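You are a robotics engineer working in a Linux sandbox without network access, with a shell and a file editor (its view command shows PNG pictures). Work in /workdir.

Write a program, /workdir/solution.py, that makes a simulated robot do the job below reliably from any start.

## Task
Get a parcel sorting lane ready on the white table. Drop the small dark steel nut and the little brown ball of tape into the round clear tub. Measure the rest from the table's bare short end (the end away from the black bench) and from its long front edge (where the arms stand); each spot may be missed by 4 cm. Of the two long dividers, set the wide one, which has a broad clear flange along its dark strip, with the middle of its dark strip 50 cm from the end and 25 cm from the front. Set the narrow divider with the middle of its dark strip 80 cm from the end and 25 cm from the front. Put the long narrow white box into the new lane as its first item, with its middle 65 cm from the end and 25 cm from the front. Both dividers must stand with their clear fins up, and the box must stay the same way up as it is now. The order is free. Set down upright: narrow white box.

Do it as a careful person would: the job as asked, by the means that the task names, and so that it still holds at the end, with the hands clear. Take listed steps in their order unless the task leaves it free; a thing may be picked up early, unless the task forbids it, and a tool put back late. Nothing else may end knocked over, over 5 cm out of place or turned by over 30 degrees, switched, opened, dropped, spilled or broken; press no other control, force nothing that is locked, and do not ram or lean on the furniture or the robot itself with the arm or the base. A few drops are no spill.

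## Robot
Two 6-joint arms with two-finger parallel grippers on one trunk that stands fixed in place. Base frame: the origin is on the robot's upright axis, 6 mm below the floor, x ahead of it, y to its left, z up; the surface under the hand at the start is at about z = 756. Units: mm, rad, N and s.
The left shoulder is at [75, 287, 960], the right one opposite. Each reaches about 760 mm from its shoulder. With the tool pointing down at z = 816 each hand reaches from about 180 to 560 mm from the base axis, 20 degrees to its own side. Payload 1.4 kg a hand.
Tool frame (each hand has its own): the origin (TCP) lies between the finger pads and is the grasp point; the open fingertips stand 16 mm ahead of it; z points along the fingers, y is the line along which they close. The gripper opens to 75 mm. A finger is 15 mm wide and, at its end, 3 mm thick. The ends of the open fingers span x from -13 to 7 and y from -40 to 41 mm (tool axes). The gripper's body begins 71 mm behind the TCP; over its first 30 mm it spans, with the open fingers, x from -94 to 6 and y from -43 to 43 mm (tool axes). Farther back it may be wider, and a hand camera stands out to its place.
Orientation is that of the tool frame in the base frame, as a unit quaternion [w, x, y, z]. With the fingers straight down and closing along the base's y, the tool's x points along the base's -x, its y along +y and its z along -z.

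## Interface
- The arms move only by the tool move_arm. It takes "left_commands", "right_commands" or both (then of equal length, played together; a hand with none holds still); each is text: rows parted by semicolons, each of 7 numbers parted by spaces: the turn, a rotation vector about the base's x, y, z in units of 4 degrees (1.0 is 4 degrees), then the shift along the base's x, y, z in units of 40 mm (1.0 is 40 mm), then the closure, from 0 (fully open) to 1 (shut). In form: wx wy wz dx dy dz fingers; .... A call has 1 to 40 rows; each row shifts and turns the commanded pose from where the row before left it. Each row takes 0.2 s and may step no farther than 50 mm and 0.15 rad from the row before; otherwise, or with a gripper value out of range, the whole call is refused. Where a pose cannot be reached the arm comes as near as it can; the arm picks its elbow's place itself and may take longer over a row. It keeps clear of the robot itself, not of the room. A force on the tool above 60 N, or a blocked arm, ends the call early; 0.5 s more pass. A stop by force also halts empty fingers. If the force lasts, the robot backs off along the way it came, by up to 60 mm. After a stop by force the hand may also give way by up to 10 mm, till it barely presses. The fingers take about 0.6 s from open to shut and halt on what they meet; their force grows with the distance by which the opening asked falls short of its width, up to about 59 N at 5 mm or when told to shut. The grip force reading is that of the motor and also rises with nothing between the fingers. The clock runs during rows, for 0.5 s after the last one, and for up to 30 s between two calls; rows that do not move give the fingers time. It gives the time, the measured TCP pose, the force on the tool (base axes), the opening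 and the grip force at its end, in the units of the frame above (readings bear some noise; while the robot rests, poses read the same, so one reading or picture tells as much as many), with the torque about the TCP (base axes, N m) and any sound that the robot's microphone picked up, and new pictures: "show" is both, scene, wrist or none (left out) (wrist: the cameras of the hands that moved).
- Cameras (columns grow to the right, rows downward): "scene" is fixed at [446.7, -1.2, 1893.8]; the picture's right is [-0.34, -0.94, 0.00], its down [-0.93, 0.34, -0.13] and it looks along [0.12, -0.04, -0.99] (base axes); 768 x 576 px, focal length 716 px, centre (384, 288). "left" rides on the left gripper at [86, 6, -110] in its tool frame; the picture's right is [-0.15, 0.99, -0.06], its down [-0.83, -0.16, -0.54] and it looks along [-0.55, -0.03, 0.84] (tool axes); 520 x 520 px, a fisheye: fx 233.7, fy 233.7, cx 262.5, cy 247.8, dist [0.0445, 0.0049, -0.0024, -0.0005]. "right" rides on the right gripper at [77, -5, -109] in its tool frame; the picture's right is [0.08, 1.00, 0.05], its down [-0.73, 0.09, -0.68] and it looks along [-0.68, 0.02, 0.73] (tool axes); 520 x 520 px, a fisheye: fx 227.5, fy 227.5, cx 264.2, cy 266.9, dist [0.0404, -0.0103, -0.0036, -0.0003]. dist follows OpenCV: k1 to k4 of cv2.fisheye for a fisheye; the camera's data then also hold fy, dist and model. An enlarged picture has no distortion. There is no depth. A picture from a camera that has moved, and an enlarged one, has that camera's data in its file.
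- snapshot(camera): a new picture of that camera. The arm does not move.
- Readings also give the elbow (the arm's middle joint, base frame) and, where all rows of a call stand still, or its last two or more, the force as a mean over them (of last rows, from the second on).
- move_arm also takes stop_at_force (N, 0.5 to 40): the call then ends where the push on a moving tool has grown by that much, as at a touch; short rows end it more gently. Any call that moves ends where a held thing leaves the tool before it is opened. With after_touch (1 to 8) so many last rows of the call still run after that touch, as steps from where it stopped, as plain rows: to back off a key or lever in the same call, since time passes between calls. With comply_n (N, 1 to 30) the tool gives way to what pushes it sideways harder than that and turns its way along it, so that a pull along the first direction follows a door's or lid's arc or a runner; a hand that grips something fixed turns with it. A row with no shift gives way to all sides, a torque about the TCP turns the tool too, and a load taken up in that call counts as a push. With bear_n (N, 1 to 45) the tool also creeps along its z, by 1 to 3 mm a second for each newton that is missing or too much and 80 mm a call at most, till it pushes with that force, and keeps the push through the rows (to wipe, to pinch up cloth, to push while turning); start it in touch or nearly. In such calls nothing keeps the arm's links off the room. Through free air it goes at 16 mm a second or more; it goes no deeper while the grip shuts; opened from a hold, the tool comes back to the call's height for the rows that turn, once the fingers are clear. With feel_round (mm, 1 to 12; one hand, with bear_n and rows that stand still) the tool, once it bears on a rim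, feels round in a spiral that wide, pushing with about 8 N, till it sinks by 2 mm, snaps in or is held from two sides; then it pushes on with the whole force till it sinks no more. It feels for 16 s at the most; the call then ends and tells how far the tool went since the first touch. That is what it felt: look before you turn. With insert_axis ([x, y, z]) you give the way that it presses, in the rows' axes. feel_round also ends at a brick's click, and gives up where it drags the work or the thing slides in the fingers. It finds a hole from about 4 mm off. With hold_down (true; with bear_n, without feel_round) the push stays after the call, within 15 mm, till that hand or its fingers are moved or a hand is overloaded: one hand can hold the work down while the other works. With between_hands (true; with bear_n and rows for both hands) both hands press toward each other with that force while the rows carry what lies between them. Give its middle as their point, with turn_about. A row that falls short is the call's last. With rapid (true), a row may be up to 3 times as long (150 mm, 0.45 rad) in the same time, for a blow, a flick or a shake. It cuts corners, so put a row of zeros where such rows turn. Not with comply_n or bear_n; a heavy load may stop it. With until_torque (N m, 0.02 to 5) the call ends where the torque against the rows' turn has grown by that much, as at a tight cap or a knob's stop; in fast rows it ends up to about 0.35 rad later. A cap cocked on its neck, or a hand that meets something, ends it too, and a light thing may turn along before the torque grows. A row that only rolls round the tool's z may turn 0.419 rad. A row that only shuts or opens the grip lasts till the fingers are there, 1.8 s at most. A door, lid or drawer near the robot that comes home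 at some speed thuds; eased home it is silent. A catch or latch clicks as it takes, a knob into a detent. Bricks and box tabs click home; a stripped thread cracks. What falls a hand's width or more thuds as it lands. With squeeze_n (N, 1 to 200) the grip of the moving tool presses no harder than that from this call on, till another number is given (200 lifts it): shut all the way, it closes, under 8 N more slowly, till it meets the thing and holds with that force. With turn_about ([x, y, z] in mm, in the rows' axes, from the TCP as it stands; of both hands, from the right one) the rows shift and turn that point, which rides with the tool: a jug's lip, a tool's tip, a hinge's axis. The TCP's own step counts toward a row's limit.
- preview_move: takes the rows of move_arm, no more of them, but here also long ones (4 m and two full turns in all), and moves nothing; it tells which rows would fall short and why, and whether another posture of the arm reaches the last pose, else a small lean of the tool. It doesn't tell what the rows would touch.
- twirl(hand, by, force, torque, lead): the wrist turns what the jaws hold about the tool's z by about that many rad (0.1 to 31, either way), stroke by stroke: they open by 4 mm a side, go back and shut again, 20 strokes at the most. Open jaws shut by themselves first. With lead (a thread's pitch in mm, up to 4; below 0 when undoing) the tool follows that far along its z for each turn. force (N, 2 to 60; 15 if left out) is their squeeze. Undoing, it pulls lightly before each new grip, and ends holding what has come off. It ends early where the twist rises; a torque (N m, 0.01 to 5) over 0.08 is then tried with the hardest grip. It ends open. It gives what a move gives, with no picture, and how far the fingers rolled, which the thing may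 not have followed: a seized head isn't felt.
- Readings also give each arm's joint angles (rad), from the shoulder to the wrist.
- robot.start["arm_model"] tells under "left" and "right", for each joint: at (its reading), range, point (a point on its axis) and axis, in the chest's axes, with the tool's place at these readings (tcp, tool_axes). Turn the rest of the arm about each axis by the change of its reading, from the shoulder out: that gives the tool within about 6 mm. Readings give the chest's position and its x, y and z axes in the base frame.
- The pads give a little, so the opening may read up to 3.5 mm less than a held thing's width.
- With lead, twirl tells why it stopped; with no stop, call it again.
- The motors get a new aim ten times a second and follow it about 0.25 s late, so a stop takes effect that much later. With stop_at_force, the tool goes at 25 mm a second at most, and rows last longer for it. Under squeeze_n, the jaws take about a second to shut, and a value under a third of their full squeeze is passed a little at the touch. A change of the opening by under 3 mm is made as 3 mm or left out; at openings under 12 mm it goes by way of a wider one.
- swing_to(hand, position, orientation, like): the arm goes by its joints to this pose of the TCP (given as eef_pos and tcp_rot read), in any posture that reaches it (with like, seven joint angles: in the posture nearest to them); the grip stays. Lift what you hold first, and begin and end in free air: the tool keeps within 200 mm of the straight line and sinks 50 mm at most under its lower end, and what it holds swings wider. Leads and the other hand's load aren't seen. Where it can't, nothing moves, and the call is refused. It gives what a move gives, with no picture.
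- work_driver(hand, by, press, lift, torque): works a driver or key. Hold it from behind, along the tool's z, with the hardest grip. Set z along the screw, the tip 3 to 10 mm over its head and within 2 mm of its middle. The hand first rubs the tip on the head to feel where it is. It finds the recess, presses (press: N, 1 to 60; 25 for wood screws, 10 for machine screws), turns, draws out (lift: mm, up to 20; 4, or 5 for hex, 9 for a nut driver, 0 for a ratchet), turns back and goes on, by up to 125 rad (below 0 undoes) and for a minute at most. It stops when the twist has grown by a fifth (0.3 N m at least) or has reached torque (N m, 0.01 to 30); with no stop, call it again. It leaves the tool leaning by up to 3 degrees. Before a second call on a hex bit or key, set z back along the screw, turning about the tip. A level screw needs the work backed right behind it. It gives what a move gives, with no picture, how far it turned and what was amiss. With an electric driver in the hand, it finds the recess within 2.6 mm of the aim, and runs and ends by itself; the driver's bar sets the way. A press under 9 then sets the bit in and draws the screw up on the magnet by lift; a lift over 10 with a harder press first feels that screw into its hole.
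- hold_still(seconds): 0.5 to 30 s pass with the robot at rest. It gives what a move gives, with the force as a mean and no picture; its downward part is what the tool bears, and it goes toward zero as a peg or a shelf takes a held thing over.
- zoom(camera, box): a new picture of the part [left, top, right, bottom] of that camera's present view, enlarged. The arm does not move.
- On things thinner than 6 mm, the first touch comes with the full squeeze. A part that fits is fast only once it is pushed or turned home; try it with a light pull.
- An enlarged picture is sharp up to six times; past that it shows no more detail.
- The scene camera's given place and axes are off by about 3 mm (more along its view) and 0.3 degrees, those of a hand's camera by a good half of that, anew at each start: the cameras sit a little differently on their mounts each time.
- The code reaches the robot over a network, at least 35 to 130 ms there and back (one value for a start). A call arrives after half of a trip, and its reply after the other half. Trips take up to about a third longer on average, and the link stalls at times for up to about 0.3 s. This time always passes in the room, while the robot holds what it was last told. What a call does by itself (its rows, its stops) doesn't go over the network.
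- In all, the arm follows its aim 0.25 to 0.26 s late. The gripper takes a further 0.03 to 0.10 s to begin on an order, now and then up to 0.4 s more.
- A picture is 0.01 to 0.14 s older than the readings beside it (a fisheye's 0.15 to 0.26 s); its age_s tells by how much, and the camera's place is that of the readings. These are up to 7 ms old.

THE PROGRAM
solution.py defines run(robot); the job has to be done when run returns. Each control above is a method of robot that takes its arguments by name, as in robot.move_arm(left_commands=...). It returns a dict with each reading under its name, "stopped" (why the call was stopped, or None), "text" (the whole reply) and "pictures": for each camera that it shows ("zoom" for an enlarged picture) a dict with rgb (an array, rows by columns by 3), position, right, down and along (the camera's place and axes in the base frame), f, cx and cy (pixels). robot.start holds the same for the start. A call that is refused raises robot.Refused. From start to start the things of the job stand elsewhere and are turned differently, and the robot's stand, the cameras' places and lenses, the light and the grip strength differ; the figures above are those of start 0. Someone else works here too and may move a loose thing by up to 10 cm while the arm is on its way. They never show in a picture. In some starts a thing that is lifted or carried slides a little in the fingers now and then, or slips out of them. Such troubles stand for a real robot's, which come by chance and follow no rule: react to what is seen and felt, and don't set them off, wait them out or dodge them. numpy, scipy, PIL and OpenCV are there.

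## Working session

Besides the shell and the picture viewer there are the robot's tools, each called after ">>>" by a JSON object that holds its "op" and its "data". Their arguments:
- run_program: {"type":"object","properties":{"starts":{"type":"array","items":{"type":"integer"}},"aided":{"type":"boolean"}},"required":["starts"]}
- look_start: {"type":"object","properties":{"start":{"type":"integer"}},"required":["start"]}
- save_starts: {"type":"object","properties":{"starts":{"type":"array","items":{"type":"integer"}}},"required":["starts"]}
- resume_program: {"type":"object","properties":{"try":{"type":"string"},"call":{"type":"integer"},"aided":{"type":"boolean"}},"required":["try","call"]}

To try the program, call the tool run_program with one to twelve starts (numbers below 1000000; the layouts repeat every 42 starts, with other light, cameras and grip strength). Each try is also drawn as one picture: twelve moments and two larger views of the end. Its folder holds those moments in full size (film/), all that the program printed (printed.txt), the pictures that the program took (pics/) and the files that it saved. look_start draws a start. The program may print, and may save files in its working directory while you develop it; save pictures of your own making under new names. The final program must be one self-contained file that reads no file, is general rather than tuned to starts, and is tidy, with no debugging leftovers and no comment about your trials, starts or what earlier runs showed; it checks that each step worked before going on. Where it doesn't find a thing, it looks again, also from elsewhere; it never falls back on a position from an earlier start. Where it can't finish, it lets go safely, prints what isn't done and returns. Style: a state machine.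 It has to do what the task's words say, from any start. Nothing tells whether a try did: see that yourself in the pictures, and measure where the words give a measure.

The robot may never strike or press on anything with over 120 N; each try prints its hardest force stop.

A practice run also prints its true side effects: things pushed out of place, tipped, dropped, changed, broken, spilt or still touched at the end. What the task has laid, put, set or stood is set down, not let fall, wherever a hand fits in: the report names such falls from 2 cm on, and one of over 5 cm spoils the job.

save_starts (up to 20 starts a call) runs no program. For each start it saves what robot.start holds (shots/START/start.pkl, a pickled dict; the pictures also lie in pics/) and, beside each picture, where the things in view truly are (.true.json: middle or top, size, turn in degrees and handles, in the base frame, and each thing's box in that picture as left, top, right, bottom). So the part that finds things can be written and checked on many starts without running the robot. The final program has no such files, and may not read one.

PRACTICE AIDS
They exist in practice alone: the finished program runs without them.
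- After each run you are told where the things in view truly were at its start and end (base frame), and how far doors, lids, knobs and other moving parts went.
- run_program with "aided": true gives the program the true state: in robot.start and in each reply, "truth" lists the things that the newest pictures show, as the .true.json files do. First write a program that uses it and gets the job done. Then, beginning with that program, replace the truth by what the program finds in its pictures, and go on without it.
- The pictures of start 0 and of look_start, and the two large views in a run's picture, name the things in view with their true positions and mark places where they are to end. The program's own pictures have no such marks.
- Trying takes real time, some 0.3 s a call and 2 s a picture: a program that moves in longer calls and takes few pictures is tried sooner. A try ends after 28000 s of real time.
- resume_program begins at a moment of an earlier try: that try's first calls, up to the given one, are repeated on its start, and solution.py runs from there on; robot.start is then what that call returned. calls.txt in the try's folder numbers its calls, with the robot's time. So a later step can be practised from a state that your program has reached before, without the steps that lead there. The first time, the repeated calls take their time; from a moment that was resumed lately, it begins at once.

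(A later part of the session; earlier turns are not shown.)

```bash
cd /workdir && cat src/3_robot.py src/4_planning.py
```

```text
# ---------------------------------------------------------------- the robot

FULL_OPENING = 75.0
TIP_AHEAD = 16.0
TRAVEL_HEIGHT = 190.0       # of the tool over the table
HOVER = 55.0                # of the tool over a grasp


class Setback(Exception):
    """A step did not go as it should."""


def tool_frame(heading, lean=0.0, roll=0.0):
    """Fingers down, closing across the heading; lean swings them ahead, roll to the left."""
    upright = Rotation.from_euler("xy", [0, np.pi - lean])
    columns = (Rotation.from_euler("x", roll) * upright).as_matrix().T
    return np.stack([turned(heading, *column) for column in columns], -1)


def drawn_back(position, frame, rise=HOVER):
    """The pose, drawn back along the fingers till it is so much higher."""
    return position + frame[:, 2] * rise / frame[2, 2], frame


def hand_balls(opening):
    """Balls (x, y, z, radius) in the tool frame that fill out fingers, body, camera and wrist."""
    half = opening / 2
    one_side = [(-3, half, 8, 8), (-12, half + 4, -22, 16), (-8, half + 12, -56, 16),
                (-58, half + 12, -62, 16), (-18, 25, -95, 25), (-72, 25, -95, 25)]
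    return np.array(one_side + [(x, -y, z, r) for x, y, z, r in one_side]
                    + [(40, 0, -115, 22), (84, 0, -120, 30), (-44, 0, -170, 45)], float)


class Hand:
    """One arm.  Its poses are true ones: the readings, put right by what the cameras found.

    The joints are soft, so every move is given as a step from where the tool is
    measured to be; repeating a move takes out what sag and friction have left.
    """

    def __init__(self, robot, side, readings):
        self.robot, self.side, self.readings = robot, side, readings
        self.sign = 1 if side == "left" else -1
        self.shoulder = np.array([60.0, 300.0 * self.sign, readings["chest position"][2]])
        self.usual_shift = np.zeros(3)      # true place less read place
        self.shift = np.zeros(3)            # the same, where the hand works now
        self.wrist_errors = np.zeros(3)     # of pitch, yaw and roll
        self.camera_shift = 0.0             # along the fingers' closing line
        self.asked_opening = FULL_OPENING

    def reading(self, name):
        return np.array(self.readings[f"{self.side}_{name}"], float)

    @property
    def opening(self):
        return float(self.reading("grip_width"))

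    @property
    def push(self):
        """How hard the tool presses down."""
        return self.reading("force")[2]

    @property
    def read_frame(self):
        return Rotation.from_quat(np.roll(self.reading("tcp_rot"), -1)).as_matrix()

    @property
    def position(self):
        return self.reading("eef_pos") + self.shift

    @property
    def frame(self):
        axes = self.wrist_axes(self.position, self.read_frame)
        return rotation(axes @ self.wrist_errors) @ self.read_frame

    def lowest_tip(self):
        """The height of the fingertips' lowest corner."""
        corners = list(product((-7, 7), (-self.opening / 2, self.opening / 2), [TIP_AHEAD]))
        return self.position[2] + (corners @ self.frame[2]).min()

    def azimuth(self, position):
        offset = position - self.shoulder
        return np.arctan2(offset[..., 1], offset[..., 0])

    def wrist(self, position, frame):
        return position - frame @ [44.0, 0.0, 166.2]

    def wrist_axes(self, position, frame):
        pitch = turned(self.azimuth(self.wrist(position, frame)), 0, 1)
        return np.stack([pitch, unit(np.cross(pitch, frame[..., 2])), frame[..., 2]], -1)

    def as_read(self, position, frame):
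        error = self.wrist_axes(position, frame) @ self.wrist_errors
        return position - self.shift, rotation(-error) @ frame

    def slack(self, position, frame):
        """How far these poses are from the arm's limits; a joint's degree counts as 3 mm."""
        position, frame = self.as_read(position, frame)
        pitch_axis, yaw_axis, roll_axis = np.moveaxis(self.wrist_axes(position, frame), -1, 0)
        outward, link = np.cross(pitch_axis, UP), np.cross(yaw_axis, pitch_axis)
        span = self.wrist(position, frame) - 74 * link - self.shoulder - 20 * outward
        upper, fore = 264.0, 252.3
        bend = np.arccos(np.clip((norm(span) ** 2 - upper ** 2 - fore ** 2)
                                 / (2 * upper * fore), -1, 1))
        shoulder = (np.arctan2(dot(span, outward), span[..., 2])
                    - np.arctan2(fore * np.sin(bend), upper + fore * np.cos(bend)))
        pitch = wrap(np.arctan2(dot(link, outward), link[..., 2]) - shoulder - bend - 0.24)
        yaw = np.arcsin(np.clip(dot(roll_axis, pitch_axis), -1, 1))
        roll = np.arccos(np.clip(dot(yaw_axis, frame[..., 0]), -1, 1))
        joints = np.min([1.536 - abs(pitch), 1.2 - abs(yaw), 2.059 - roll, 2.5 - bend], axis=0)
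        return np.min([upper + fore - 1 - norm(span), dot(span, outward) - 110,
                       3 * joints / DEG], axis=0)

    def eased(self, position, frame):
        """A pose in free air, drawn in or leant outward as far as the arm needs."""
        draws, leans = np.array(list(product(range(0, 100, 8), range(0, 32, 4))), float).T
        azimuth = self.azimuth(position)
        positions = position - turned(azimuth, draws)
        frames = rotation(turned(azimuth, 0, -leans * DEG)) @ frame
        lack = np.maximum(8 - self.slack(positions, frames), 0)
        best = np.argmin(20 * lack + draws + 6 * leans)
        return positions[best], frames[best]

    def send(self, steps, **options):
        closure = 1 - self.asked_opening / FULL_OPENING
        rows = [" ".join(f"{value:.5f}" for value in (*turn / (4 * DEG), *shift / 40, closure))
                for turn, shift in steps]
        for first in range(0, len(rows), 40):
            options[f"{self.side}_commands"] = "; ".join(rows[first:first + 40])
            reply = self.robot.move_arm(**options)
            self.readings.update(reply)
            if reply["stopped"]:
                raise Setback(f"the {self.side} arm was stopped: {reply['stopped']}")

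    def follow(self, poses, pace=25.0):
        """Move through the poses, at most pace mm a row."""
        steps = []
        position, frame = self.reading("eef_pos"), self.read_frame
        for pose in poses:
            next_position, next_frame = self.as_read(*pose)
            turn, shift = rotation_vector(next_frame @ frame.T), next_position - position
            count = int(max(norm(shift), 320 * norm(turn)) / pace) + 1
            steps += [(turn / count, shift / count)] * count
            position, frame = next_position, next_frame
        self.send(steps + [np.zeros((2, 3))])

    def nudge(self, shift, pace=10.0):
        count = int(norm(shift) / pace) + 1
        self.send([(np.zeros(3), shift / count)] * count + [np.zeros((2, 3))])

    def settle(self, position, frame, across=3.0, within=5.0, tries=4, pace=20.0):
        """Move to a pose till it is met, most closely along the fingers' closing line."""
        for _ in range(tries):
            self.follow([(position, frame)], pace)
            miss = position - self.position
            if (abs(miss @ frame[:, 1]) < across and norm(miss) < within
                    and norm(rotation_vector(frame @ self.frame.T)) < 2.5 * DEG):
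                break

    def travel(self, position, frame, height):
        """Rise to a height, swing round the shoulder, and stop there, over the position."""
        start = self.eased(np.r_[self.position[:2], max(self.position[2], height)], self.frame)
        end = self.eased(np.r_[position[:2], max(position[2], height)], frame)
        if self.position[2] < height - 30:
            self.follow([start], 30)
        first, last = self.azimuth(start[0]), self.azimuth(end[0])
        back = rotation((first - last) * UP)
        shift = back @ (end[0] - self.shoulder) - (start[0] - self.shoulder)
        level = tool_frame(first)
        tilts = [rotation_vector(start[1] @ level.T), rotation_vector(back @ end[1] @ level.T)]
        poses = []
        for part in np.linspace(0, 1, 9)[1:]:
            swing = rotation(part * (last - first) * UP)
            tilt = rotation((1 - part) * tilts[0] + part * tilts[1])
            poses.append(self.eased(self.shoulder + swing @ (start[0] - self.shoulder + part * shift),
                                    swing @ tilt @ level))
        self.follow(poses, 45)

    def reach_in(self, position, frame):
        """Go down along the fingers to a pose by short steps, unless they meet something."""
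        unloaded = self.push
        for _ in range(8):
            rise = self.position[2] - position[2] - 13
            self.follow([drawn_back(position, frame, rise if rise > 4 else 0)], 8)
            if self.push > max(unloaded + 8, 7):
                break
            if self.position[2] < position[2] + 6:
                return
        raise Setback("the fingers came down on something")

    def touch_down(self, height):
        """Go down by small steps till the tool, or what it holds, rests: at about that height.

        Friction alone can hold the arm for a step or two, so an early stall has to last longer.
        """
        pressed = 0.0
        while pressed < (9 if self.position[2] < height + 2 or self.push > 14 else 18):
            before = self.position[2]
            if before < height - 25:
                raise Setback("there is nothing to rest on")
            self.nudge(-5 * UP)
            sunk = before - self.position[2]
            pressed = 5 - sunk + (pressed if sunk < 2 else 0)
        self.nudge((pressed + 1) * UP)

    def set_fingers(self, opening, squeeze=200):
        self.asked_opening = min(opening, FULL_OPENING)
        self.send([np.zeros((2, 3))] * 3, squeeze_n=squeeze)

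    def look(self):
        """A picture from this hand's camera, with the hand itself masked."""
        view = View(self.robot.snapshot(camera=self.side)["pictures"][self.side])
        position, frame = self.position, self.frame
        correction = frame @ self.read_frame.T
        view.origin = position + correction @ (view.origin - self.reading("eef_pos"))
        view.axes = correction @ view.axes
        if not self.camera_shift and self.opening > FULL_OPENING - 5:
            self.camera_shift = self.measure_camera_shift(view)
        view.origin += self.camera_shift * frame[:, 1]
        depths = np.linspace(TIP_AHEAD, -75, 8)
        backs, thicknesses = np.linspace(-10, -85, 8), np.linspace(3, 34, 8)
        for sign in (1, -1):
            finger = [(x, sign * (self.opening / 2 + y), z)
                      for z, back, thickness in zip(depths, backs, thicknesses)
                      for x, y in product((7, back), (0, thickness))]
            view.hide(position + np.array(finger) @ frame.T, 3)
        body = np.array(list(product((-94, 6), range(-75, 76, 25), (-66, -200))))
        view.hide(position + body @ frame.T, 3)
        return view

    def measure_camera_shift(self, view):
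        """How far the camera sits off its given place, by the open fingers' inner edges."""
        position, frame = self.position, self.frame
        edge = np.linspace([-12, self.opening / 2, 8], [-36, self.opening / 2, -22], 12)

        def model(x):
            sides = [(edge + [0, x[1], 0]) * [1, sign, 1] - [0, x[0], 0] for sign in (1, -1)]
            return joined([(position + side @ frame.T, sign * np.gradient(side, axis=0) @ frame.T)
                           for side, sign in zip(sides, (-1, 1))])

        fit = fit_edges(view, BRIGHT, model, [0, 0], [3, 3], (9, 4, 3))
        return fit.values[0] if fit.support > 0.9 else 0.0

    def reading_errors(self, view, edges):
        """The wrist's errors and the shift, from a picture of edges at known places; or None."""
        position, axes = self.position, self.wrist_axes(self.position, self.frame)
        _, apart = np.unique(view.project(edges[0]) // 10, axis=0, return_index=True)
        points, tangents = edges[0][apart], edges[1][apart]
        tone = BRIGHT - 0.5 * WARM

        def model(x):
            turn = rotation(axes @ x[:3])
            return position + (points - position - x[3:]) @ turn, tangents @ turn

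        def best_fit(guesses):
            return max((fit_edges(view, tone, model, guess, [0.1] * 3 + [6] * 3, (12, 7, 4, 2.5))
                        for guess in guesses), key=lambda fit: fit.matched.sum() * fit.support)

        turns = product(np.arange(-10, 11, 2) * DEG, repeat=3)
        fit = best_fit(best_guesses(view, tone, model, [(*turn, 0, 0, 0) for turn in turns], 3.0, 5))
        # A tilt about the table under the hand hardly shows, so try several.
        below = (points[:, 2].min() - position[2]) * UP
        tilts = np.array(list(product((-3, 0, 3), (-6, -3, 0, 3, 6), [0]))) * DEG
        fit = best_fit(fit.values + np.c_[tilts, np.cross(below, tilts @ axes.T)])
        return fit.values if fit.support > 0.65 and fit.matched.sum() >= 40 else None

    def hide_in(self, view):
        """Mask this arm in another camera's picture."""
        position, frame, elbow = self.position, self.frame, self.reading("elbow")
        wrist = position - frame @ [44, 0, 240]
        view.hide([self.shoulder - 60 * UP, elbow], 62)
        view.hide([elbow, wrist, (elbow + wrist) / 2 + 40 * UP], 62)
        view.hide([wrist, position - frame @ [44, 0, 150]], 102)
        for *centre, radius in hand_balls(self.opening):
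            view.hide([position + frame @ centre, position - frame @ [20, 0, 130]], radius + 18)


# ---------------------------------------------------------------- planning

OPENINGS = {NUT: 42.0, WAD: 60.0, WIDE: 44.0, NARROW: 44.0, BOX: FULL_OPENING}
LOW_LIFT, HIGH_LIFT = 22.0, 72.0
FIN_GRIP_HEIGHT = 32.0
BOX_GRIP_DEPTH = 14.0
FIRM_ROLL = 10 * DEG        # rolled farther, the fingers hold the box by its edges only


def plate_obstacle(table):
    """The robot's shoulder plate, as if it stood on the table."""
    length, width, _ = PLATE[1] - PLATE[0]
    level = table.corner[2]
    return Thing("plate", np.r_[PLATE.mean(0)[:2], level], 0.0, length, width, PLATE[1, 2] - level)


def room_at(points, obstacles):
    return np.min([obstacle.distance(points) for obstacle in obstacles], axis=0)


def hand_room(position, frame, opening, obstacles):
    balls = hand_balls(opening)
    return (room_at(position + balls[:, :3] @ frame.T, obstacles) - balls[:, 3]).min()


def tightness(room, ample):
    """0 with ample room, 1 with none, and more with an overlap."""
    return (np.maximum(ample - room, 0) / ample) ** 2


def best_reach(hand, points, opening, obstacles):
    """(cost, position, frame) of the easiest way to have the fingertips at one of the points."""
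    options = []
    for (rank, point), swing, lean in product(enumerate(points), range(-90, 91, 15), range(0, 46, 5)):
        frame = tool_frame(hand.azimuth(point) + swing * DEG, lean * DEG)
        position = point - frame @ [-1, 0, TIP_AHEAD - 3]
        cost = (0.04 * rank + abs(swing) / 500 + (lean / 45) ** 2
                + 1.5 * tightness(hand.slack(position, frame), 30)
                + 2 * tightness(hand_room(position, frame, opening, obstacles), 25))
        options.append((cost, position, frame))
    return min(options, key=lambda option: option[0])


@dataclass(frozen=True)
class Grasp:
    """A hold on a divider's fin or across the box."""
    hand: Hand
    turn: float         # of the hand's heading against the thing: 0 or pi
    back: float         # from the thing's middle, against the heading
    lean: float
    roll: float

    def effort(self, thing):
        """What it costs to hold the thing so, as mm of path."""
        return (300 + (self.lean / DEG) ** 2 / 8 + 40 * abs(self.roll / DEG)
                + 400 * (self.back / (45 if thing.name == BOX else 120)) ** 2)

    def pose(self, thing):
        if thing.name == BOX:
            left, up = 0.0, thing.height - BOX_GRIP_DEPTH
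        else:
            left, up = -thing.width / 2 - FIN_GAP[thing.name], FIN_GRIP_HEIGHT
        return (thing.point(-self.back * np.cos(self.turn), left, up),
                tool_frame(thing.yaw + self.turn, self.lean, self.roll))


def all_grasps(hands, thing):
    if thing.name == BOX:
        backs, rolls = (-20, 0, 20, 40), (0, -8, 8, -15, 15, -22, 22)
    else:
        backs, rolls = (-80, -40, 0, 40, 80, 120), (0,)
    return [Grasp(hand, turn, back, lean * DEG, roll * DEG) for hand, turn, back, lean, roll
            in product(hands, (0, np.pi), backs, (0, 15, 28), rolls)]


@dataclass
class Carry:
    """One hold on a thing, and the places that it goes through, from the first to the last."""
    grasp: Grasp
    places: list
    lifts: np.ndarray


class Planner:
    """Finds the way of one thing over the table, on a grid of places and turns round it."""
    STEP, TURN, CELL = 16.0, 6 * DEG, 4.0

    def __init__(self, table, hands, thing, others, lift):
        self.table, self.thing, self.lift = table, thing, lift
        self.plate = plate_obstacle(table)
        self.obstacles = [*others, self.plate]
        self.charts = {}
        origin = table.measure(thing.centre)
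        self.axes = [start + self.STEP * np.arange(min(round((low - start) / self.STEP), 0),
                                                   max(round((high - start) / self.STEP), 0) + 1)
                     for start, low, high in zip(origin, (440, 70), (1120, 470))]
        self.axes.append(thing.yaw + np.arange(0, 2 * np.pi - 0.01, self.TURN))
        self.shape = tuple(len(axis) for axis in self.axes)
        from_end, from_front, yaw = (values.ravel() for values in np.meshgrid(*self.axes, indexing="ij"))
        self.places = replace(thing, centre=table.point(from_end, from_front), yaw=yaw)
        self.start = self.node_of(thing)
        ahead, left = thing.footprint()
        foot = np.c_[ahead, left, 0 * ahead, 0 * ahead][::2]
        self.ground_room = self.room_for(foot, others)
        self.room = self.room_for(foot + [0, 0, lift, 0], others)
        self.plate_room = self.room_for(foot, [self.plate])
        headroom = PLATE[0, 2] - table.corner[2] - thing.height
        if lift > LOW_LIFT or headroom < 5:
            self.room = np.minimum(self.room, self.plate_room)
            self.lifts = np.full(len(self.room), lift)
        else:   # it may duck under the plate
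            self.lifts = np.minimum(lift, max(headroom - 10, 4) + self.plate_room.clip(0))
        self.grasps = all_grasps(hands, thing)
        self.firm_grasps = [grasp for grasp in self.grasps if abs(grasp.roll) < FIRM_ROLL]

    def place(self, nodes):
        return replace(self.thing, centre=self.places.centre[nodes], yaw=self.places.yaw[nodes])

    def way_from(self, place):
        return np.hypot(norm(self.places.centre - place.centre),
                        wrap(self.places.yaw - place.yaw) * self.thing.length / 3)

    def node_of(self, place):
        return int(self.way_from(place).argmin())

    def room_for(self, balls, obstacles):
        """The room round balls (ahead, left, up, radius) that ride with the thing, at each node."""
        room = np.full(self.shape, np.inf)
        for ahead, left, up, radius in balls:
            height = 8 * round(up / 8)
            key = (height, *(obstacle.name for obstacle in obstacles))
            if key not in self.charts:
                points = self.table.point(np.arange(0, 1700, self.CELL)[:, None],
                                          np.arange(-500, 1100, self.CELL), height)
                self.charts[key] = room_at(points, obstacles)
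            inward, along, _ = turned(self.axes[2] - self.table.yaw, ahead, left).T
            rows = np.rint((self.axes[0][:, None, None] + along) / self.CELL).astype(int)
            columns = np.rint((self.axes[1][:, None] + inward + 500) / self.CELL).astype(int)
            room = np.minimum(room, self.charts[key][rows, columns] - radius)
        return room.ravel()

    def strain(self, grasp, place):
        """What it costs to take or leave the thing at this place; infinite if it can't be done."""
        pose = grasp.pose(place)
        slack = grasp.hand.slack(*pose)
        if slack < 4 or grasp.hand.slack(*drawn_back(*pose)) < 4:
            return np.inf
        room = hand_room(*pose, OPENINGS[place.name], self.obstacles)
        return 400 * (tightness(slack, 35) + tightness(room, 20)) if room > 0 else np.inf

    def suited(self, grasps, places, count):
        """The best of the grasps that work at each of the places, with their costs."""
        options = []
        for grasp in grasps:
            cost = grasp.effort(self.thing)
            for place in places:
                cost += self.strain(grasp, place) if cost < np.inf else 0
            if cost < np.inf:
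                options.append((cost, grasp))
        chosen = []
        for cost, grasp in sorted(options, key=lambda option: option[0]):
            if sum(other.hand is grasp.hand and other.turn == grasp.turn for _, other in chosen) < count:
                chosen.append((cost, grasp))
        return chosen

    def weights(self, grasp, passable):
        """The cost of a mm of path at each node, held so; infinite where it can't go."""
        weights = np.where(passable, 1 + 6 * tightness(self.room, 45) + 4 * (self.plate_room < 10), np.inf)
        if grasp is None:
            return weights
        position, frame = grasp.pose(replace(self.thing, centre=self.lift / 2 * UP, yaw=0.0))
        balls = hand_balls(self.thing.width if self.thing.name == BOX else 0.0)
        balls[:, :3] = position + balls[:, :3] @ frame.T
        room = self.room_for(balls, self.obstacles)
        near = norm((self.places.centre - grasp.hand.shoulder)[:, :2]) < 640 + abs(grasp.back)
        nodes = np.flatnonzero(passable & near & (room > 0))
        slack = np.zeros(len(room))
        slack[nodes] = grasp.hand.slack(*grasp.pose(self.place(nodes))) if len(nodes) else 0
        weights += 6 * tightness(room, 35) + 3 * tightness(slack, 30) + (grasp.roll / FIRM_ROLL) ** 2
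        return np.where(slack > 0, weights, np.inf)

    def routes(self, weights, end_costs):
        """The least cost from each node to an end, and the next node on that way."""
        count = len(weights)
        index = np.pad(np.arange(count).reshape(self.shape), ((1, 1), (1, 1), (0, 0)),
                       constant_values=count)
        weights = np.r_[weights, np.inf]
        nodes = np.flatnonzero(weights < np.inf)
        ends = nodes[end_costs[nodes] < np.inf]
        links = [(np.full(len(ends), count), ends, end_costs[ends] + 1)]
        sizes = np.array([self.STEP, self.STEP, self.TURN * self.thing.length / 3])
        for step in list(product((-1, 0, 1), repeat=3))[14:]:
            beside = np.roll(index, step, (0, 1, 2))[1:-1, 1:-1].ravel()[nodes]
            costs = (weights[nodes] + weights[beside]) / 2 * norm(sizes * step)
            links.append((nodes[costs < np.inf], beside[costs < np.inf], costs[costs < np.inf]))
        rows, columns, costs = map(np.concatenate, zip(*links))
        graph = coo_matrix((costs, (rows, columns)), shape=(count + 1, count + 1)).tocsr()
        totals, following = dijkstra(graph, False, count, return_predecessors=True)
        return totals[:-1], following

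    def plan(self, goals):
        """A Carry to one of the goals (cost, place), or to where a firm second hold can take over."""
        ends = {self.node_of(place): (cost, place)
                for cost, place in sorted(goals, key=lambda goal: -goal[0])}
        end_costs = np.full(len(self.room), np.inf)
        end_costs[list(ends)] = [cost for cost, _ in ends.values()]
        # Near a tight start or goal, the thing may be as close to others as it is there.
        needed = np.min([self.room[node] - 3 + 0.15 * self.way_from(self.place(node))
                         for node in (self.start, *ends)], axis=0)
        passable = self.room > np.minimum(needed, 14)
        if self.routes(self.weights(None, passable), end_costs)[0][self.start] == np.inf:
            return None
        options = (self.carries(self.firm_grasps, passable, end_costs, ends)
                   or self.carries(self.grasps, passable, self.relay_costs(passable, end_costs, ends))
                   or self.carries(self.grasps, passable, end_costs, ends))
        return min(options, key=lambda option: option[0])[1] if options else None

    def carries(self, grasps, passable, end_costs, ends=None):
        """(cost, Carry) for the likeliest grasps that get the thing to an end in one hold."""
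        if ends:
            likely = [option for _, place in ends.values()
                      for option in self.suited(grasps, [self.thing, place], 2)]
        else:
            likely = self.suited(grasps, [self.thing], 3)
        options = []
        for grasp, cost in {grasp: cost for cost, grasp in likely}.items():
            totals, following = self.routes(self.weights(grasp, passable), end_costs)
            if totals[self.start] == np.inf:
                continue
            nodes = [self.start, self.start]
            while following[nodes[-1]] < len(totals):
                nodes.append(following[nodes[-1]])
            places = [self.place(node) for node in nodes]
            if ends:
                places[-1] = ends[nodes[-1]][1]
            options.append((cost + totals[self.start], Carry(grasp, places, self.lifts[nodes])))
        return options

    def relay_costs(self, passable, end_costs, ends):
        """What is left to do from each node, were the thing set down there for another hold."""
        relay = np.full(len(end_costs), np.inf)
        for _, place in ends.values():
            for cost, grasp in self.suited(self.firm_grasps, [place], 2):
                weights = self.weights(grasp, passable)
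                relay = np.minimum(relay, cost + 200 * weights + self.routes(weights, end_costs)[0])
        relay[(self.ground_room < 20) | (self.way_from(self.thing) < 30)] = np.inf
        return relay


def goals_for(table, thing, obstacles, spot, play):
    """(cost, place) of the best place near a spot, for each way round, along the table's end."""
    goals = []
    ahead, left = thing.footprint()
    offsets = np.linspace(-play, play, 9)
    for yaw in (table.yaw, table.yaw + np.pi):
        options = []
        for along, inward in product(offsets, offsets):
            place = replace(thing, centre=table.point(spot[0] + along, spot[1] + inward), yaw=yaw)
            room = room_at(place.point(ahead, left, LOW_LIFT), obstacles).min()
            if room > -35 and np.hypot(along, inward) <= play:
                options.append((along ** 2 + inward ** 2 + 1200 * tightness(room, 16), place))
        goals += sorted(options, key=lambda option: option[0])[:1]
    return goals
```

```bash
cd /workdir && cat src/5_job.py
```

```text
# ---------------------------------------------------------------- the job

SQUEEZES = {NUT: 20, WAD: 10, WIDE: 200, NARROW: 200, BOX: 10}
HELD_WIDTHS = {NUT: (4, 20), WAD: (8, 44), WIDE: (1, 7), NARROW: (1, 7), BOX: (48, 74.3)}
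PLAY = 18.0                 # how far off its spot a thing may be planned, to clear another
PARKING = [(875, 390), (875, 430), (830, 390), (800, 110)]  # for a divider that is in the way
GOOD_MISS = 17.0            # as measured; this leaves a margin for the cameras' errors
MOST_TRIES = 10             # at one thing
MOST_SEARCHES = 3           # that find nothing
MOST_SETBACKS = 30


class State(Enum):
    LOCATE = auto()
    CALIBRATE = auto()
    SURVEY = auto()
    SEARCH = auto()
    CHOOSE = auto()
    PINCH = auto()
    DROP = auto()
    GRASP = auto()
    CARRY = auto()
    SET_DOWN = auto()
    RECOVER = auto()
    FINISH = auto()
    END = auto()


class Job:
    """Each state is the method of its name, which returns the next state."""

    def __init__(self, robot):
        self.robot = robot
        readings = dict(robot.start)
        self.hands = [Hand(robot, side, readings) for side in ("left", "right")]
        self.table = Table(TABLE_HEIGHT_GUESS * UP, 0.0)
        self.things, self.planned_miss = {}, {}
        self.dropped, self.in_tub = set(), set()
        self.out_of_sight = set()           # what only a hand's camera has found
        self.tries = dict.fromkeys([NUT, WAD, WIDE, BOX, NARROW], 0)
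        self.searches = self.setbacks = 0
        self.restart = State.LOCATE         # where to go on after a setback
        # The step under way: with what, which hand and plan, and the pose in which it took hold.
        self.name = self.hand = self.plan = self.hold = None

    def run(self):
        state = State.LOCATE
        while state is not State.END:
            try:
                state = getattr(self, state.name.lower())()
            except (Setback, self.robot.Refused) as trouble:
                print(f"{state.name}: {trouble}")
                self.setbacks += 1
                state = State.RECOVER if self.setbacks < MOST_SETBACKS + 5 else State.FINISH

    # ---- looking

    @property
    def level(self):
        return self.table.corner[2]

    def others(self, name):
        return [thing for thing in self.things.values() if thing.name != name]

    def missing(self):
        names = [name for name in SHAPES if name not in self.things and name not in self.in_tub]
        return names if self.table.end_found else names + ["table's bare end"]

    def overview(self):
        """A picture by the scene camera, with the robot masked."""
        view = View(self.robot.snapshot(camera="scene")["pictures"]["scene"])
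        view.hide(list(product(*PLATE.T)), 6)
        view.hide([[0, 0, 0], [0, 0, 1700]], 55)
        for hand in self.hands:
            hand.hide_in(view)
        return view

    def aloft(self, hand, azimuth, radius):
        return np.r_[hand.shoulder[:2], self.level] + turned(azimuth, radius, 0, TRAVEL_HEIGHT)

    def park(self, *hands):
        """Swing arms aside, out of each other's way and the scene camera's."""
        for hand in hands:
            azimuth = hand.sign * (88 * DEG + max(hand.sign * self.table.yaw, 0))
            position = self.aloft(hand, azimuth, 235) + 20 * UP
            if norm(position - hand.position) > 40:
                hand.travel(position, tool_frame(azimuth), position[2])

    def look_down(self, hand, azimuth, radius):
        """A picture by a hand's camera from high over the table."""
        self.park(*(other for other in self.hands if other is not hand))
        position = self.aloft(hand, azimuth, radius)
        heading = azimuth + np.clip(self.table.yaw - azimuth, -0.5, 0.5)
        hand.travel(position, tool_frame(heading, 12 * DEG), position[2])
        view = hand.look()
        for y in np.arange(PLATE[0, 1], PLATE[1, 1], 61):
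            view.hide(list(product(PLATE[:, 0], (y, y + 61), PLATE[:, 2])), 10)
        return view

    def views_from_elsewhere(self):
        for hand, swing in product(self.hands[::-1], (-35, 0, 35)):
            yield self.look_down(hand, self.table.yaw + swing * DEG, 420 - 70 * self.searches)

    def find_missing(self, view):
        if {WIDE, NARROW} & set(self.missing()):
            self.things.update((thing.name, thing) for thing in find_dividers(view, self.table))
        dividers = [thing for thing in self.things.values() if thing.name in FLANGE]
        if dividers and not self.table.end_found:
            start = min(self.table.measure(divider.centre)[0] for divider in dividers) - 150
            self.table = find_bare_end(view, self.table, start) or self.table
        for name, finder in ((BOX, find_box), (TUB, find_tub)):
            if name in self.missing() and (thing := finder(view, self.table, self.others(name))):
                self.things[name] = thing
        tub = self.things.get(TUB)
        for name in (WAD, NUT):
            if name not in self.missing():
                continue
            thing = find_small(view, self.table, name, self.others(TUB))
            if tub and not thing and name in self.dropped:
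                thing = find_spot(view, Thing(name, tub.centre, 0.0, *SHAPES[name]), tub.width / 2)
            if tub and thing and tub.distance(thing.centre) < 0:
                self.in_tub.add(name)
            elif thing:
                self.things[name] = thing

    def locate(self):
        """Find the table and what is on it."""
        self.table = find_long_edges(self.overview(), self.level) or self.table
        self.park(*self.hands)
        for view in chain((self.overview() for _ in range(2)), self.views_from_elsewhere()):
            if table := find_long_edges(view, self.level):
                self.table, self.things = table, {}
                self.find_missing(view)
                return State.CALIBRATE
        print("The table is not to be seen.")
        return State.FINISH

    def calibrate(self):
        """Let each hand's camera see what the scene camera saw; that also gives the table's height."""
        landmarks = [thing for thing in self.things.values() if thing.name in (WIDE, NARROW, TUB)]
        errors = []
        for hand in self.hands:
            found = []
            for inward, radius in ((35, 430), (20, 320), (0, 400), (50, 380), (-20, 400)):
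                view = self.look_down(hand, self.table.yaw - hand.sign * inward * DEG, radius)
                edges = [self.table.edges()] + [thing.edges_from(view.origin) for thing in landmarks]
                if (values := hand.reading_errors(view, joined(edges))) is not None:
                    found.append(values)
                if len(found) == 3:
                    break
            if not found:
                print(f"The {hand.side} arm's readings could not be checked.")
            errors.append(np.median(found or [np.zeros(6)], axis=0))
        # All that was found slides along the scene camera's rays to the table's true height.
        camera = np.array(self.robot.start["pictures"]["scene"]["position"])
        part = np.mean(errors, axis=0)[5] / (self.level - camera[2])
        self.table.corner += part * (camera - self.table.corner)
        for thing in self.things.values():
            thing.centre += part * (camera - thing.centre)
        for hand, values in zip(self.hands, errors):
            hand.wrist_errors = values[:3]
            hand.usual_shift = values[3:] + part * (camera - self.table.middle())
        self.restart = State.SURVEY
        return State.SURVEY

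    def survey(self):
        """With both arms aside, see where everything is now."""
        for hand in self.hands:
            hand.shift = hand.usual_shift.copy()
        self.park(*self.hands)
        view = self.overview()
        self.things = {name: found for name, thing in self.things.items()
                       if (found := find_again(view, thing))}
        if TUB not in self.things:
            self.in_tub.clear()
        self.find_missing(view)
        self.out_of_sight = set(self.missing())
        return State.SEARCH if self.missing() and self.searches < MOST_SEARCHES else State.CHOOSE

    def search(self):
        """Look for what is missing with the hands' cameras, from several places."""
        print("Looking for the", " and the ".join(self.missing()))
        for view in self.views_from_elsewhere():
            self.find_missing(view)
            if not self.missing():
                self.park(*self.hands)
                return State.CHOOSE
        self.searches += 1
        return State.SURVEY

    def expect_unmoved(self):
        if self.tries[self.name] > MOST_TRIES - 3:     # by now, go by the hand's camera alone
            return
        view = self.overview()
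        for name in self.things.keys() - self.out_of_sight:
            thing = self.things[name]
            found = find_again(view, thing)
            leeway = [35 if name in FLANGE else 12, 12, 12]     # the arm may hide a divider's end
            if found is None or norm(thing.local(found.centre) / leeway) > 1:
                raise Setback(f"the {name} is not where it was")

    # ---- deciding

    def miss(self, thing):
        return norm(self.table.measure(thing.centre) - SPOTS[thing.name])

    def is_done(self, name, allowed=None):
        if name not in SPOTS:
            return name in self.in_tub
        if name not in self.things or not self.table.end_found:
            return False
        thing = self.things[name]
        allowed = allowed or max(GOOD_MISS, self.planned_miss.get(name, 0) + 6)
        return self.miss(thing) < allowed and abs(wrap(thing.yaw - self.table.yaw, np.pi)) < 8 * DEG

    def choose(self):
        """Pick the first thing that is not done and can be worked on."""
        if self.setbacks >= MOST_SETBACKS:
            return State.FINISH
        for name, tries in self.tries.items():
            if self.is_done(name) or name not in self.things or tries >= MOST_TRIES:
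                continue
            if name not in SPOTS and TUB in self.things:
                self.tries[name] += 1
                self.name = name
                self.hand = min(self.hands, key=lambda hand: self.pinch_pose(hand)[0]
                                + self.drop_pose(hand)[0])
                return State.PINCH
            if name in SPOTS and self.table.end_found and (plan := self.plan_for(name)):
                self.tries[name] += 1
                end = plan.places[-1]
                self.name, self.hand, self.plan = end.name, plan.grasp.hand, plan
                self.planned_miss[end.name] = self.miss(end) if self.miss(end) < PLAY + 1 else 0
                return State.GRASP
        return State.FINISH

    def pinch_pose(self, hand):
        return best_reach(hand, [self.things[self.name].point(up=4)], OPENINGS[self.name],
                          self.others(self.name) + [plate_obstacle(self.table)])

    def drop_pose(self, hand):
        return best_reach(hand, self.things[TUB].point(up=np.arange(30, 100, 10.0)),
                          SHAPES[self.name][0] + 15,
                          self.others(self.name) + [plate_obstacle(self.table)])

    def route(self, thing, others, spot, lift, choosy=True):
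        goals = goals_for(self.table, thing, others, spot, PLAY)
        if choosy:
            goals = [goal for goal in goals if goal[0] < min(cost for cost, _ in goals) + 700]
        return Planner(self.table, self.hands, thing, others, lift).plan(goals) if goals else None

    def plan_for(self, name):
        """The next carry toward a thing's spot: low if it can be, after making way if need be."""
        thing, others = self.things[name], self.others(name)
        return (self.route(thing, others, SPOTS[name], LOW_LIFT) or self.make_way(thing)
                or self.route(thing, others, SPOTS[name], HIGH_LIFT)
                or self.route(thing, others, SPOTS[name], LOW_LIFT, choosy=False))

    def make_way(self, thing):
        """A carry of the narrow divider that lets the box pass its end."""
        if thing.name != BOX or NARROW not in self.things or self.tries[BOX] > MOST_TRIES / 2:
            return None
        rest = [other for other in self.others(BOX) if other.name != NARROW]
        for spot in PARKING:
            plan = self.route(self.things[NARROW], self.others(NARROW), spot, LOW_LIFT)
            if plan and self.route(thing, rest + plan.places[-1:], SPOTS[BOX], LOW_LIFT):
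                return plan
        return None

    # ---- taking hold and letting go

    def approach(self, position, frame):
        """Come over a pose, see that nothing has been moved meanwhile, and go down to it."""
        print(f"Taking the {self.name} with the {self.hand.side} hand.")
        self.hand.asked_opening = OPENINGS[self.name]
        self.hand.travel(position, frame, self.level + TRAVEL_HEIGHT)
        self.expect_unmoved()
        self.hand.settle(position, frame, tries=2)

    def take_hold(self):
        hand = self.hand
        hand.set_fingers(0, SQUEEZES[self.name])
        for _ in range(2):
            if hand.opening > HELD_WIDTHS[self.name][1]:    # the fingertips may drag
                hand.nudge(3 * UP)
                hand.set_fingers(0, SQUEEZES[self.name])
        self.expect_held()
        self.hold = hand.position, hand.frame

    def is_held(self):
        least, most = HELD_WIDTHS[self.name]
        return least < self.hand.opening < most

    def expect_held(self):
        if not self.is_held():
            raise Setback(f"the fingers, {self.hand.opening} mm apart, do not hold the {self.name}")

    def let_go(self):
        hand = self.hand
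        hand.set_fingers(OPENINGS[self.name], SQUEEZES[self.name])
        self.hold = None
        start = hand.position, hand.frame
        for rise in (HOVER / 2, HOVER + 15):
            hand.follow([drawn_back(*start, rise)], 12)

    # ---- the nut and the ball of tape

    def sight(self, reach):
        """Set the arm's readings right by where its camera sees the small thing."""
        thing = self.things[self.name]
        seen = find_spot(self.hand.look(), thing, reach)
        if seen is None:
            del self.things[self.name]
            raise Setback(f"the hand's camera does not see the {self.name}")
        self.hand.shift += thing.centre - seen.centre

    def pinch(self):
        """Set the open fingertips on the table to both sides of the thing, and shut them."""
        hand = self.hand
        _, position, frame = self.pinch_pose(hand)
        self.approach(*drawn_back(position, frame))
        self.sight(35)
        for _ in range(3):
            hand.settle(position + 30 * UP, frame, tries=3)
            hand.follow([(position + 8 * UP, frame)], 10)
            hand.follow([(position, frame)], 5)
            hand.touch_down(position[2])
            error = self.level - hand.lowest_tip()
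            if abs(error) > 18:
                raise Setback("the fingers came down on something")
            hand.shift[2] += error
            self.sight(20)
            if norm((hand.position - position)[:2] @ frame[:2, :2] / [4, 8]) < 1:
                break
        self.take_hold()
        del self.things[self.name]
        hand.follow([drawn_back(*self.hold)], 15)
        return State.DROP

    def come_over_tub(self):
        """Bring the hand over the tub, set right by its own camera if that finds the rim."""
        hand = self.hand
        for looks_left in (2, 1, 0):
            tub = self.things[TUB]
            hand.travel(*self.drop_pose(hand)[1:], self.level + tub.height + 65)
            self.expect_held()
            if seen := find_close(hand.look(), tub):
                hand.shift[:2] += (tub.centre - seen.centre)[:2]
                return
            if looks_left:
                self.park(hand)
                self.things[TUB] = find_tub(self.overview(), self.table, self.others(TUB)) or tub
                if self.things[TUB] is tub:
                    raise Setback("the tub is not to be seen")
                if norm(self.things[TUB].centre - tub.centre) > 12:
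                    self.in_tub.clear()

    def drop(self):
        hand = self.hand
        hand.shift[:2] = hand.usual_shift[:2]
        self.come_over_tub()
        _, position, frame = self.drop_pose(hand)
        above = hand.eased(np.r_[position[:2], self.level + SHAPES[TUB][2] + 45], frame)
        hand.follow([above], 15)
        hand.settle(position, frame, across=6, within=8, tries=2, pace=12)
        self.dropped.add(self.name)
        self.expect_held()
        hand.set_fingers(hand.opening + 16)
        self.hold = None
        hand.follow([above], 15)
        return State.SURVEY

    # ---- the dividers and the box

    def line_up(self, thing):
        """Bring the open fingers right over their place; the thing as the hand's camera sees it."""
        hand = self.hand
        across = np.clip((FULL_OPENING - thing.width) / 2 - 5, 1, 2.5) if thing.name == BOX else 2.5
        for look in range(4):
            seen = find_close(hand.look(), thing)
            if seen is None:
                raise Setback(f"the hand's camera does not see the {thing.name}")
            error = thing.centre - seen.centre
            thing = replace(thing, yaw=seen.yaw)
            if thing.name == BOX:
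                thing.height, error[2] = thing.height - error[2], 0
            hand.shift += error
            position, frame = drawn_back(*self.plan.grasp.pose(thing), 42)
            if look and abs((position - hand.position) @ frame[:, 1]) < across + 1.5:
                break
            hand.settle(position, frame, across, within=7, tries=5, pace=12)
        return thing

    def grasp(self):
        hand, thing = self.hand, self.things[self.name]
        self.approach(*drawn_back(*self.plan.grasp.pose(thing)))
        thing = self.line_up(thing)
        position, frame = self.plan.grasp.pose(thing)
        hand.reach_in(position, frame)
        hand.settle(position, frame, across=2, within=5, tries=2, pace=8)
        self.expect_unmoved()
        self.take_hold()
        self.plan.places[0] = thing
        return State.CARRY

    def held_pose(self, place, lift):
        """The tool's pose that has the held thing at a place, so far over the table."""
        start, (position, frame) = self.plan.places[0], self.hold
        turn = rotation((place.yaw - start.yaw) * UP)
        return place.centre + turn @ (position - start.centre) + lift * UP, turn @ frame

    def carry(self):
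        hand, places, lifts = self.hand, self.plan.places, self.plan.lifts
        poses = [self.held_pose(place, lift) for place, lift in zip(places, lifts)]
        if hand.slack(*poses[0]) < 12:
            poses[0] = drawn_back(*self.hold, lifts[0])
        hand.settle(*poses[0], across=5, within=7, pace=10)
        for first in range(2, len(poses), 5):
            self.expect_held()
            self.things[self.name] = places[first]
            hand.follow(poses[first:first + 5], 15 if self.name == BOX else 24)
        self.things[self.name] = places[-1]
        hand.settle(*poses[-1], tries=3, pace=10)
        self.expect_held()
        return State.SET_DOWN

    def set_down(self):
        position, frame = self.held_pose(self.plan.places[-1], 0)
        self.hand.follow([(position - 4 * UP, frame)], 6)
        self.hand.touch_down(position[2])
        self.let_go()
        return State.SURVEY

    # ---- when something has gone wrong, and at the end

    def recover(self):
        """Set down what is still held, free the fingers, and look at everything again."""
        hand, hold, self.hold = self.hand, self.hold, None
        if hold:
            hand.set_fingers(0, SQUEEZES[self.name])
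        if hold and self.is_held():
            if self.name not in SPOTS:      # back to where it lay
                hand.travel(*hold, self.level + TRAVEL_HEIGHT)
                hand.settle(*drawn_back(*hold, 20), tries=2)
            hand.touch_down(hold[0][2])
        if hand and hand.position[2] < self.level + TRAVEL_HEIGHT - 40:
            self.let_go()
        return self.restart

    def finish(self):
        for name in self.tries:
            report = "done" if self.is_done(name, ALLOWED_MISS) else "NOT DONE"
            if name in self.missing():
                report += ", not found"
            elif name in SPOTS and self.table.end_found:
                report += f", {self.miss(self.things[name]):.0f} mm from its spot"
            print(f"{name}: {report}")
        return State.END


def run(robot):
    Job(robot).run()
```

```bash
cd /workdir && cat debug.py vw.py sm.sh score.py ed.py build.sh; ls runs | tail -20; sed -n 195,245p src/2_vision.py >/dev/null; grep -n "def find_long_edges" -A42 src/2_vision.py | head -60
```

```text
import time as _t
np.set_printoptions(suppress=True, linewidth=200, precision=1)
_LOG = []
def _d(*a):
    _LOG.append(' '.join(str(x) for x in a))
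_print = print
def print(*a):
    _d('>>', *a)
    if not str(a[0]).startswith(('Taking', 'Picking')) and ': done' not in str(a[0]): _print(*a)
def _wrap(owner, name, after):
    f = owner[name] if isinstance(owner, dict) else getattr(owner, name)
    def g(*a, **k):
        r = f(*a, **k); after(r, *a, **k); return r
    owner.__setitem__(name, g) if isinstance(owner, dict) else setattr(owner, name, g)
_FITS = []
_VIEWS = []
_wrap(globals(), 'fit_edges', lambda r, *a, **k: _FITS.append(r))
def _sup(n): return [f'{f.matched.sum()}/{f.seen.sum()}' for f in _FITS[-n:]]
def _keep(tag, view, *a):
    v = dict(view.__dict__); v['log'] = cv2.imencode('.png', (np.exp(v['log']) - 8).round().astype(np.uint8))[1]; v['hidden'] = cv2.imencode('.png', v['hidden'])[1]
    _VIEWS.append((tag, v, [dict(x.__dict__) if hasattr(x, '__dict__') else x for x in a])); return f'[v{len(_VIEWS)-1}]'
_wrap(Hand, 'follow', lambda r, h, poses, *a, **k: _d('   follow', h.side[0], len(poses), poses[-1][0], 'err', h.position - poses[-1][0], rotation_vector(h.frame @ poses[-1][1].T) / DEG, 'w', h.opening, 'F', h.reading('force'), 'REACH' if 'reach' in h.readings['text'] else ''))
_wrap(Hand, 'nudge', lambda r, h, s, *a, **k: _d('   nudge', s[2], h.position, 'F', h.reading('force')))
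_wrap(Hand, 'set_fingers', lambda r, h, o, *a, **k: _d('   fingers', o, '->', h.opening, h.reading('finger_force'), h.position))
_wrap(Hand, 'reading_errors', lambda r, h, v, e: _d('  calib', h.side, None if r is None else r / ([DEG] * 3 + [1] * 3), max((int(f.matched.sum()), int(f.seen.sum())) for f in _FITS[-15:]), _keep('calib', v, e, h.position, h.frame, h.side)))
_wrap(Hand, 'measure_camera_shift', lambda r, h, v: _d('  camshift', _FITS[-1].values, _sup(1)))
_wrap(globals(), 'find_close', lambda r, v, t: _d('  close', t.name, None if r is None else (r.centre - t.centre, round((r.yaw - t.yaw) / DEG, 1), round(r.width, 1)), _sup(3), _keep('close', v, t)))
_wrap(globals(), 'find_spot', lambda r, v, t, reach: v.fisheye is not None and _d('  spot', t.name, None if r is None else r.centre - t.centre, _keep('spot', v, t, reach)))
_wrap(globals(), 'find_again', lambda r, v, t: (r is None or norm(r.centre - t.centre) > 6) and _d('  again', t.name, None if r is None else r.centre - t.centre, _sup(1), _keep('again', v, t)))
def _state(j):
    return ' '.join(f"{n[:5]}{j.table.measure(t.centre).round()}{wrap(t.yaw - j.table.yaw) / DEG:.0f}" for n, t in j.things.items()) + f' tub:{sorted(j.in_tub)}'
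_wrap(Job, 'survey', lambda r, j: _d(' survey', j.hands[0].readings['time_s'], _state(j)))
_wrap(Job, 'calibrate', lambda r, j: _d(' table', j.table.corner, round(j.table.yaw / DEG, 2), round(j.table.depth), j.table.end_found))
def _chosen(r, j):
    if r is State.GRASP:
        g = j.plan.grasp; _d(' plan', j.name, g.hand.side, 'turn', round(g.turn), 'back', g.back, 'lean', round(g.lean / DEG), 'roll', round(g.roll / DEG), 'n', len(j.plan.places), 'to', j.table.measure(j.plan.places[-1].centre), 'lift', j.plan.lifts.min(), j.plan.lifts.max())
_wrap(Job, 'choose', _chosen)
def run(robot):
    import pickle, traceback
    t0 = _t.process_time()
    j = Job(robot)
    try: j.run()
    except Exception: print(traceback.format_exc()[-700:])
    _print(_state(j), list(j.tries.values()), f'cpu {_t.process_time() - t0:.0f}')
    open('log.txt', 'w').write('\n'.join(_LOG).replace('np.float64', '').replace('array', '') + '\n')
    pickle.dump(_VIEWS, open('views.pkl', 'wb'))
import sys,pickle,glob
from clean import *
from fake import shade
from mont import mont
np.set_printoptions(suppress=True,linewidth=200,precision=1)
_C={}
def rundir(r): return sorted(glob.glob(f'runs/*_start{r}'))[-1] if '_' not in str(r) else 'runs/'+r.replace('_','_start')
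def views(r):
    if r not in _C: _C[r]=pickle.load(open(rundir(r)+'/views.pkl','rb'))
    return _C[r]
def load(r,k):
    tag,d,a=views(r)[k]; v=View.__new__(View); v.__dict__.update(d)
    v.log=np.log(cv2.imdecode(d['log'],1).astype(np.float32)+8); v.hidden=cv2.imdecode(d['hidden'],0)
    return tag,v,[Thing(**x) if isinstance(x,dict) else x for x in a]
def dots(im,v,P,c,s=1):
    for p in v.project(P): cv2.circle(im,tuple(int(round(x*s)) for x in p),1,c,-1)
def show(r,k):
    tag,v,a=load(r,k); im=shade(v); im=(im*(135/np.percentile(im,70))).clip(0,255).astype(np.uint8)
    if tag=='calib': dots(im,v,a[0][0],(255,255,0)); return im
    t=a[0]; f={'close':find_close,'again':find_again,'spot':find_spot}[tag](v,*a)
    if t.name in (NUT,WAD):
        dots(im,v,t.centre[None],(255,255,0))
        if f: dots(im,v,f.centre[None],(0,255,0))
        return cv2.resize(cv2.getRectSubPix(im,(173,173),tuple(v.project(t.centre))),(520,520),interpolation=cv2.INTER_CUBIC)
    dots(im,v,t.edges()[0],(255,255,0))
    if f: dots(im,v,f.edges()[0],(0,255,0))
    return im if tag=='close' else cv2.resize(cv2.getRectSubPix(im,(346,346),tuple(v.project(t.centre))),(520,520))
if __name__=='__main__':
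    A=[a.split(':') for a in sys.argv[1:]]
    mont([show(r,int(k)) for r,ks in A for k in ks.split(',')],'view/a.png',3,0.8)
# short log: sm.sh RUN_start [pattern]
grep -E "^ (plan|survey)|^>> [A-Z]{4}|${2:-XXXX}" runs/${1/_/_start}/log.txt | sed -E "s/ tub:.*//; s/stopped in.*hand.:|; the comm.*//g; s/\.([] ])/\1/g; s/ +/ /g; s/'//g" | cut -c1-150
"""usage: score.py 'start wx wy wyaw bx by nx ny nyaw' ...  (true end places as the run reports them)"""
import sys
from t4 import *
for a in sys.argv[1:]:
    i,wx,wy,wa,bx,by,nx,ny,na,*lane=map(float,a.split())
    T={'third lane':{'top':[*lane[:2],0]},'second lane':{'top':[*lane[2:],0]}} if lane else truth(int(i))
    o,eu,ev,z,ang=frame(T); tb=Table(np.r_[o,0],ang)
    P=[np.r_[wx,wy,0]-turned(wa*DEG,28),np.r_[bx,by,0],np.r_[nx,ny,0]-turned(na*DEG,4.5)]
    E=[tb.measure(p)-SPOTS[n] for p,n in zip(P,(WIDE,BOX,NARROW))]
    print(int(i),*[e.round() for e in E],'max',round(max(map(norm,E))))
def edit(f,*pairs):
    import glob
    f=glob.glob(f'src/{f}_*')[0] if isinstance(f,int) else f
    s=open(f).read()
    for a,b in zip(pairs[::2],pairs[1::2]):
        if isinstance(a,tuple):
            i=s.index(a[0]); j=s.index(a[1],i) if a[1] else len(s); s=s[:i]+b+s[j:]
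        else:
            assert s.count(a)>=1,('NOT FOUND',a[:70]); s=s.replace(a,b)
    open(f,'w').write(s)
cat src/[0-9]_*.py > clean.py; if [ "$1" = final ]; then cp clean.py solution.py; else cat clean.py debug.py > solution.py; fi
012_start7
012_start9
013_start10
013_start12
013_start13
013_start14
013_start15
013_start16
013_start6
013_start8
014_start17
014_start18
014_start20
014_start21
014_start22
014_start24
014_start25
014_start26
014_start27
014_start29
157:def find_long_edges(view, height):
158-    """The table, by its front and back edge; or None."""
159-    step = 3.0
160-    inward, along = np.arange(0, 1400, step), np.arange(-1100, 1100, 12.0)
161-    images = view.layer(TABLE_TONE), -view.layer(BRIGHT)
162-    depth, play = round(TABLE_DEPTH / step), round(40 / step)
163-    best = (0, 0, 0, 0)
164-    for yaw in np.arange(-65, 65.1, 0.5) * DEG:
165-        pixels = view.project(turned(yaw, inward[:, None], along, height))
166-        front, back = (np.nansum(np.clip(sharp_rise(read_pixels(image, pixels)) / 0.1, -0.5, 1), 1)
167-                       for image in images)
168-        near = np.argmax(front + 2 * np.roll(maximum_filter1d(back, 2 * play + 1), -depth)
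169-                         - 1000 * (inward > 600))
170-        far = near + depth - play + np.argmax(back[near + depth - play:near + depth + play + 1])
171-        best = max(best, (front[near] + back[far], yaw, inward[near], inward[far]))
172-    score, yaw, near, far = best
173-    if score < 30:
174-        return None
175-
176-    def edge(turn, distance, sign):
177-        return turned(yaw + turn, distance, along, height), turned(yaw + turn, 0 * along, sign)
178-
179-    turn, far = fit_edges(view, BRIGHT, lambda x: edge(x[0], far + x[1], 1),
180-                          [0, 0], [0.02, 10]).values + [0, far]
181-    turn, near = fit_edges(view, TABLE_TONE, lambda x: edge(turn + x[0], near + x[1], -1),
182-                           [0, 0], [0.001, 10]).values + [turn, near]
183-    return Table(turned(yaw + turn, near, 0, height), yaw + turn, far - near)
184-
185-
186-def find_bare_end(view, table, start):
187-    """Walk along the table from start to where its top ends; the table with its corner there."""
188-    step = 2.0
189-    along, inward = np.arange(start, start - 1000, -step), np.arange(15, TABLE_DEPTH - 100, 5.0)
190-    values = view.sample(BRIGHT, table.point(along[:, None], inward))
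191-
192-    def fall(gap):
193-        return np.roll(values, gap, 0) - np.roll(values, -gap, 0)
194-
195-    drop = np.minimum(fall(3), np.fmin(fall(7), fall(14)))[14:-14]
196-    seen, falling = np.isfinite(drop).sum(1), (drop > 0.08).sum(1)
197-    rows = np.flatnonzero((falling >= 20) & (falling > 0.7 * seen))
198-    if not len(rows):
199-        return None
```

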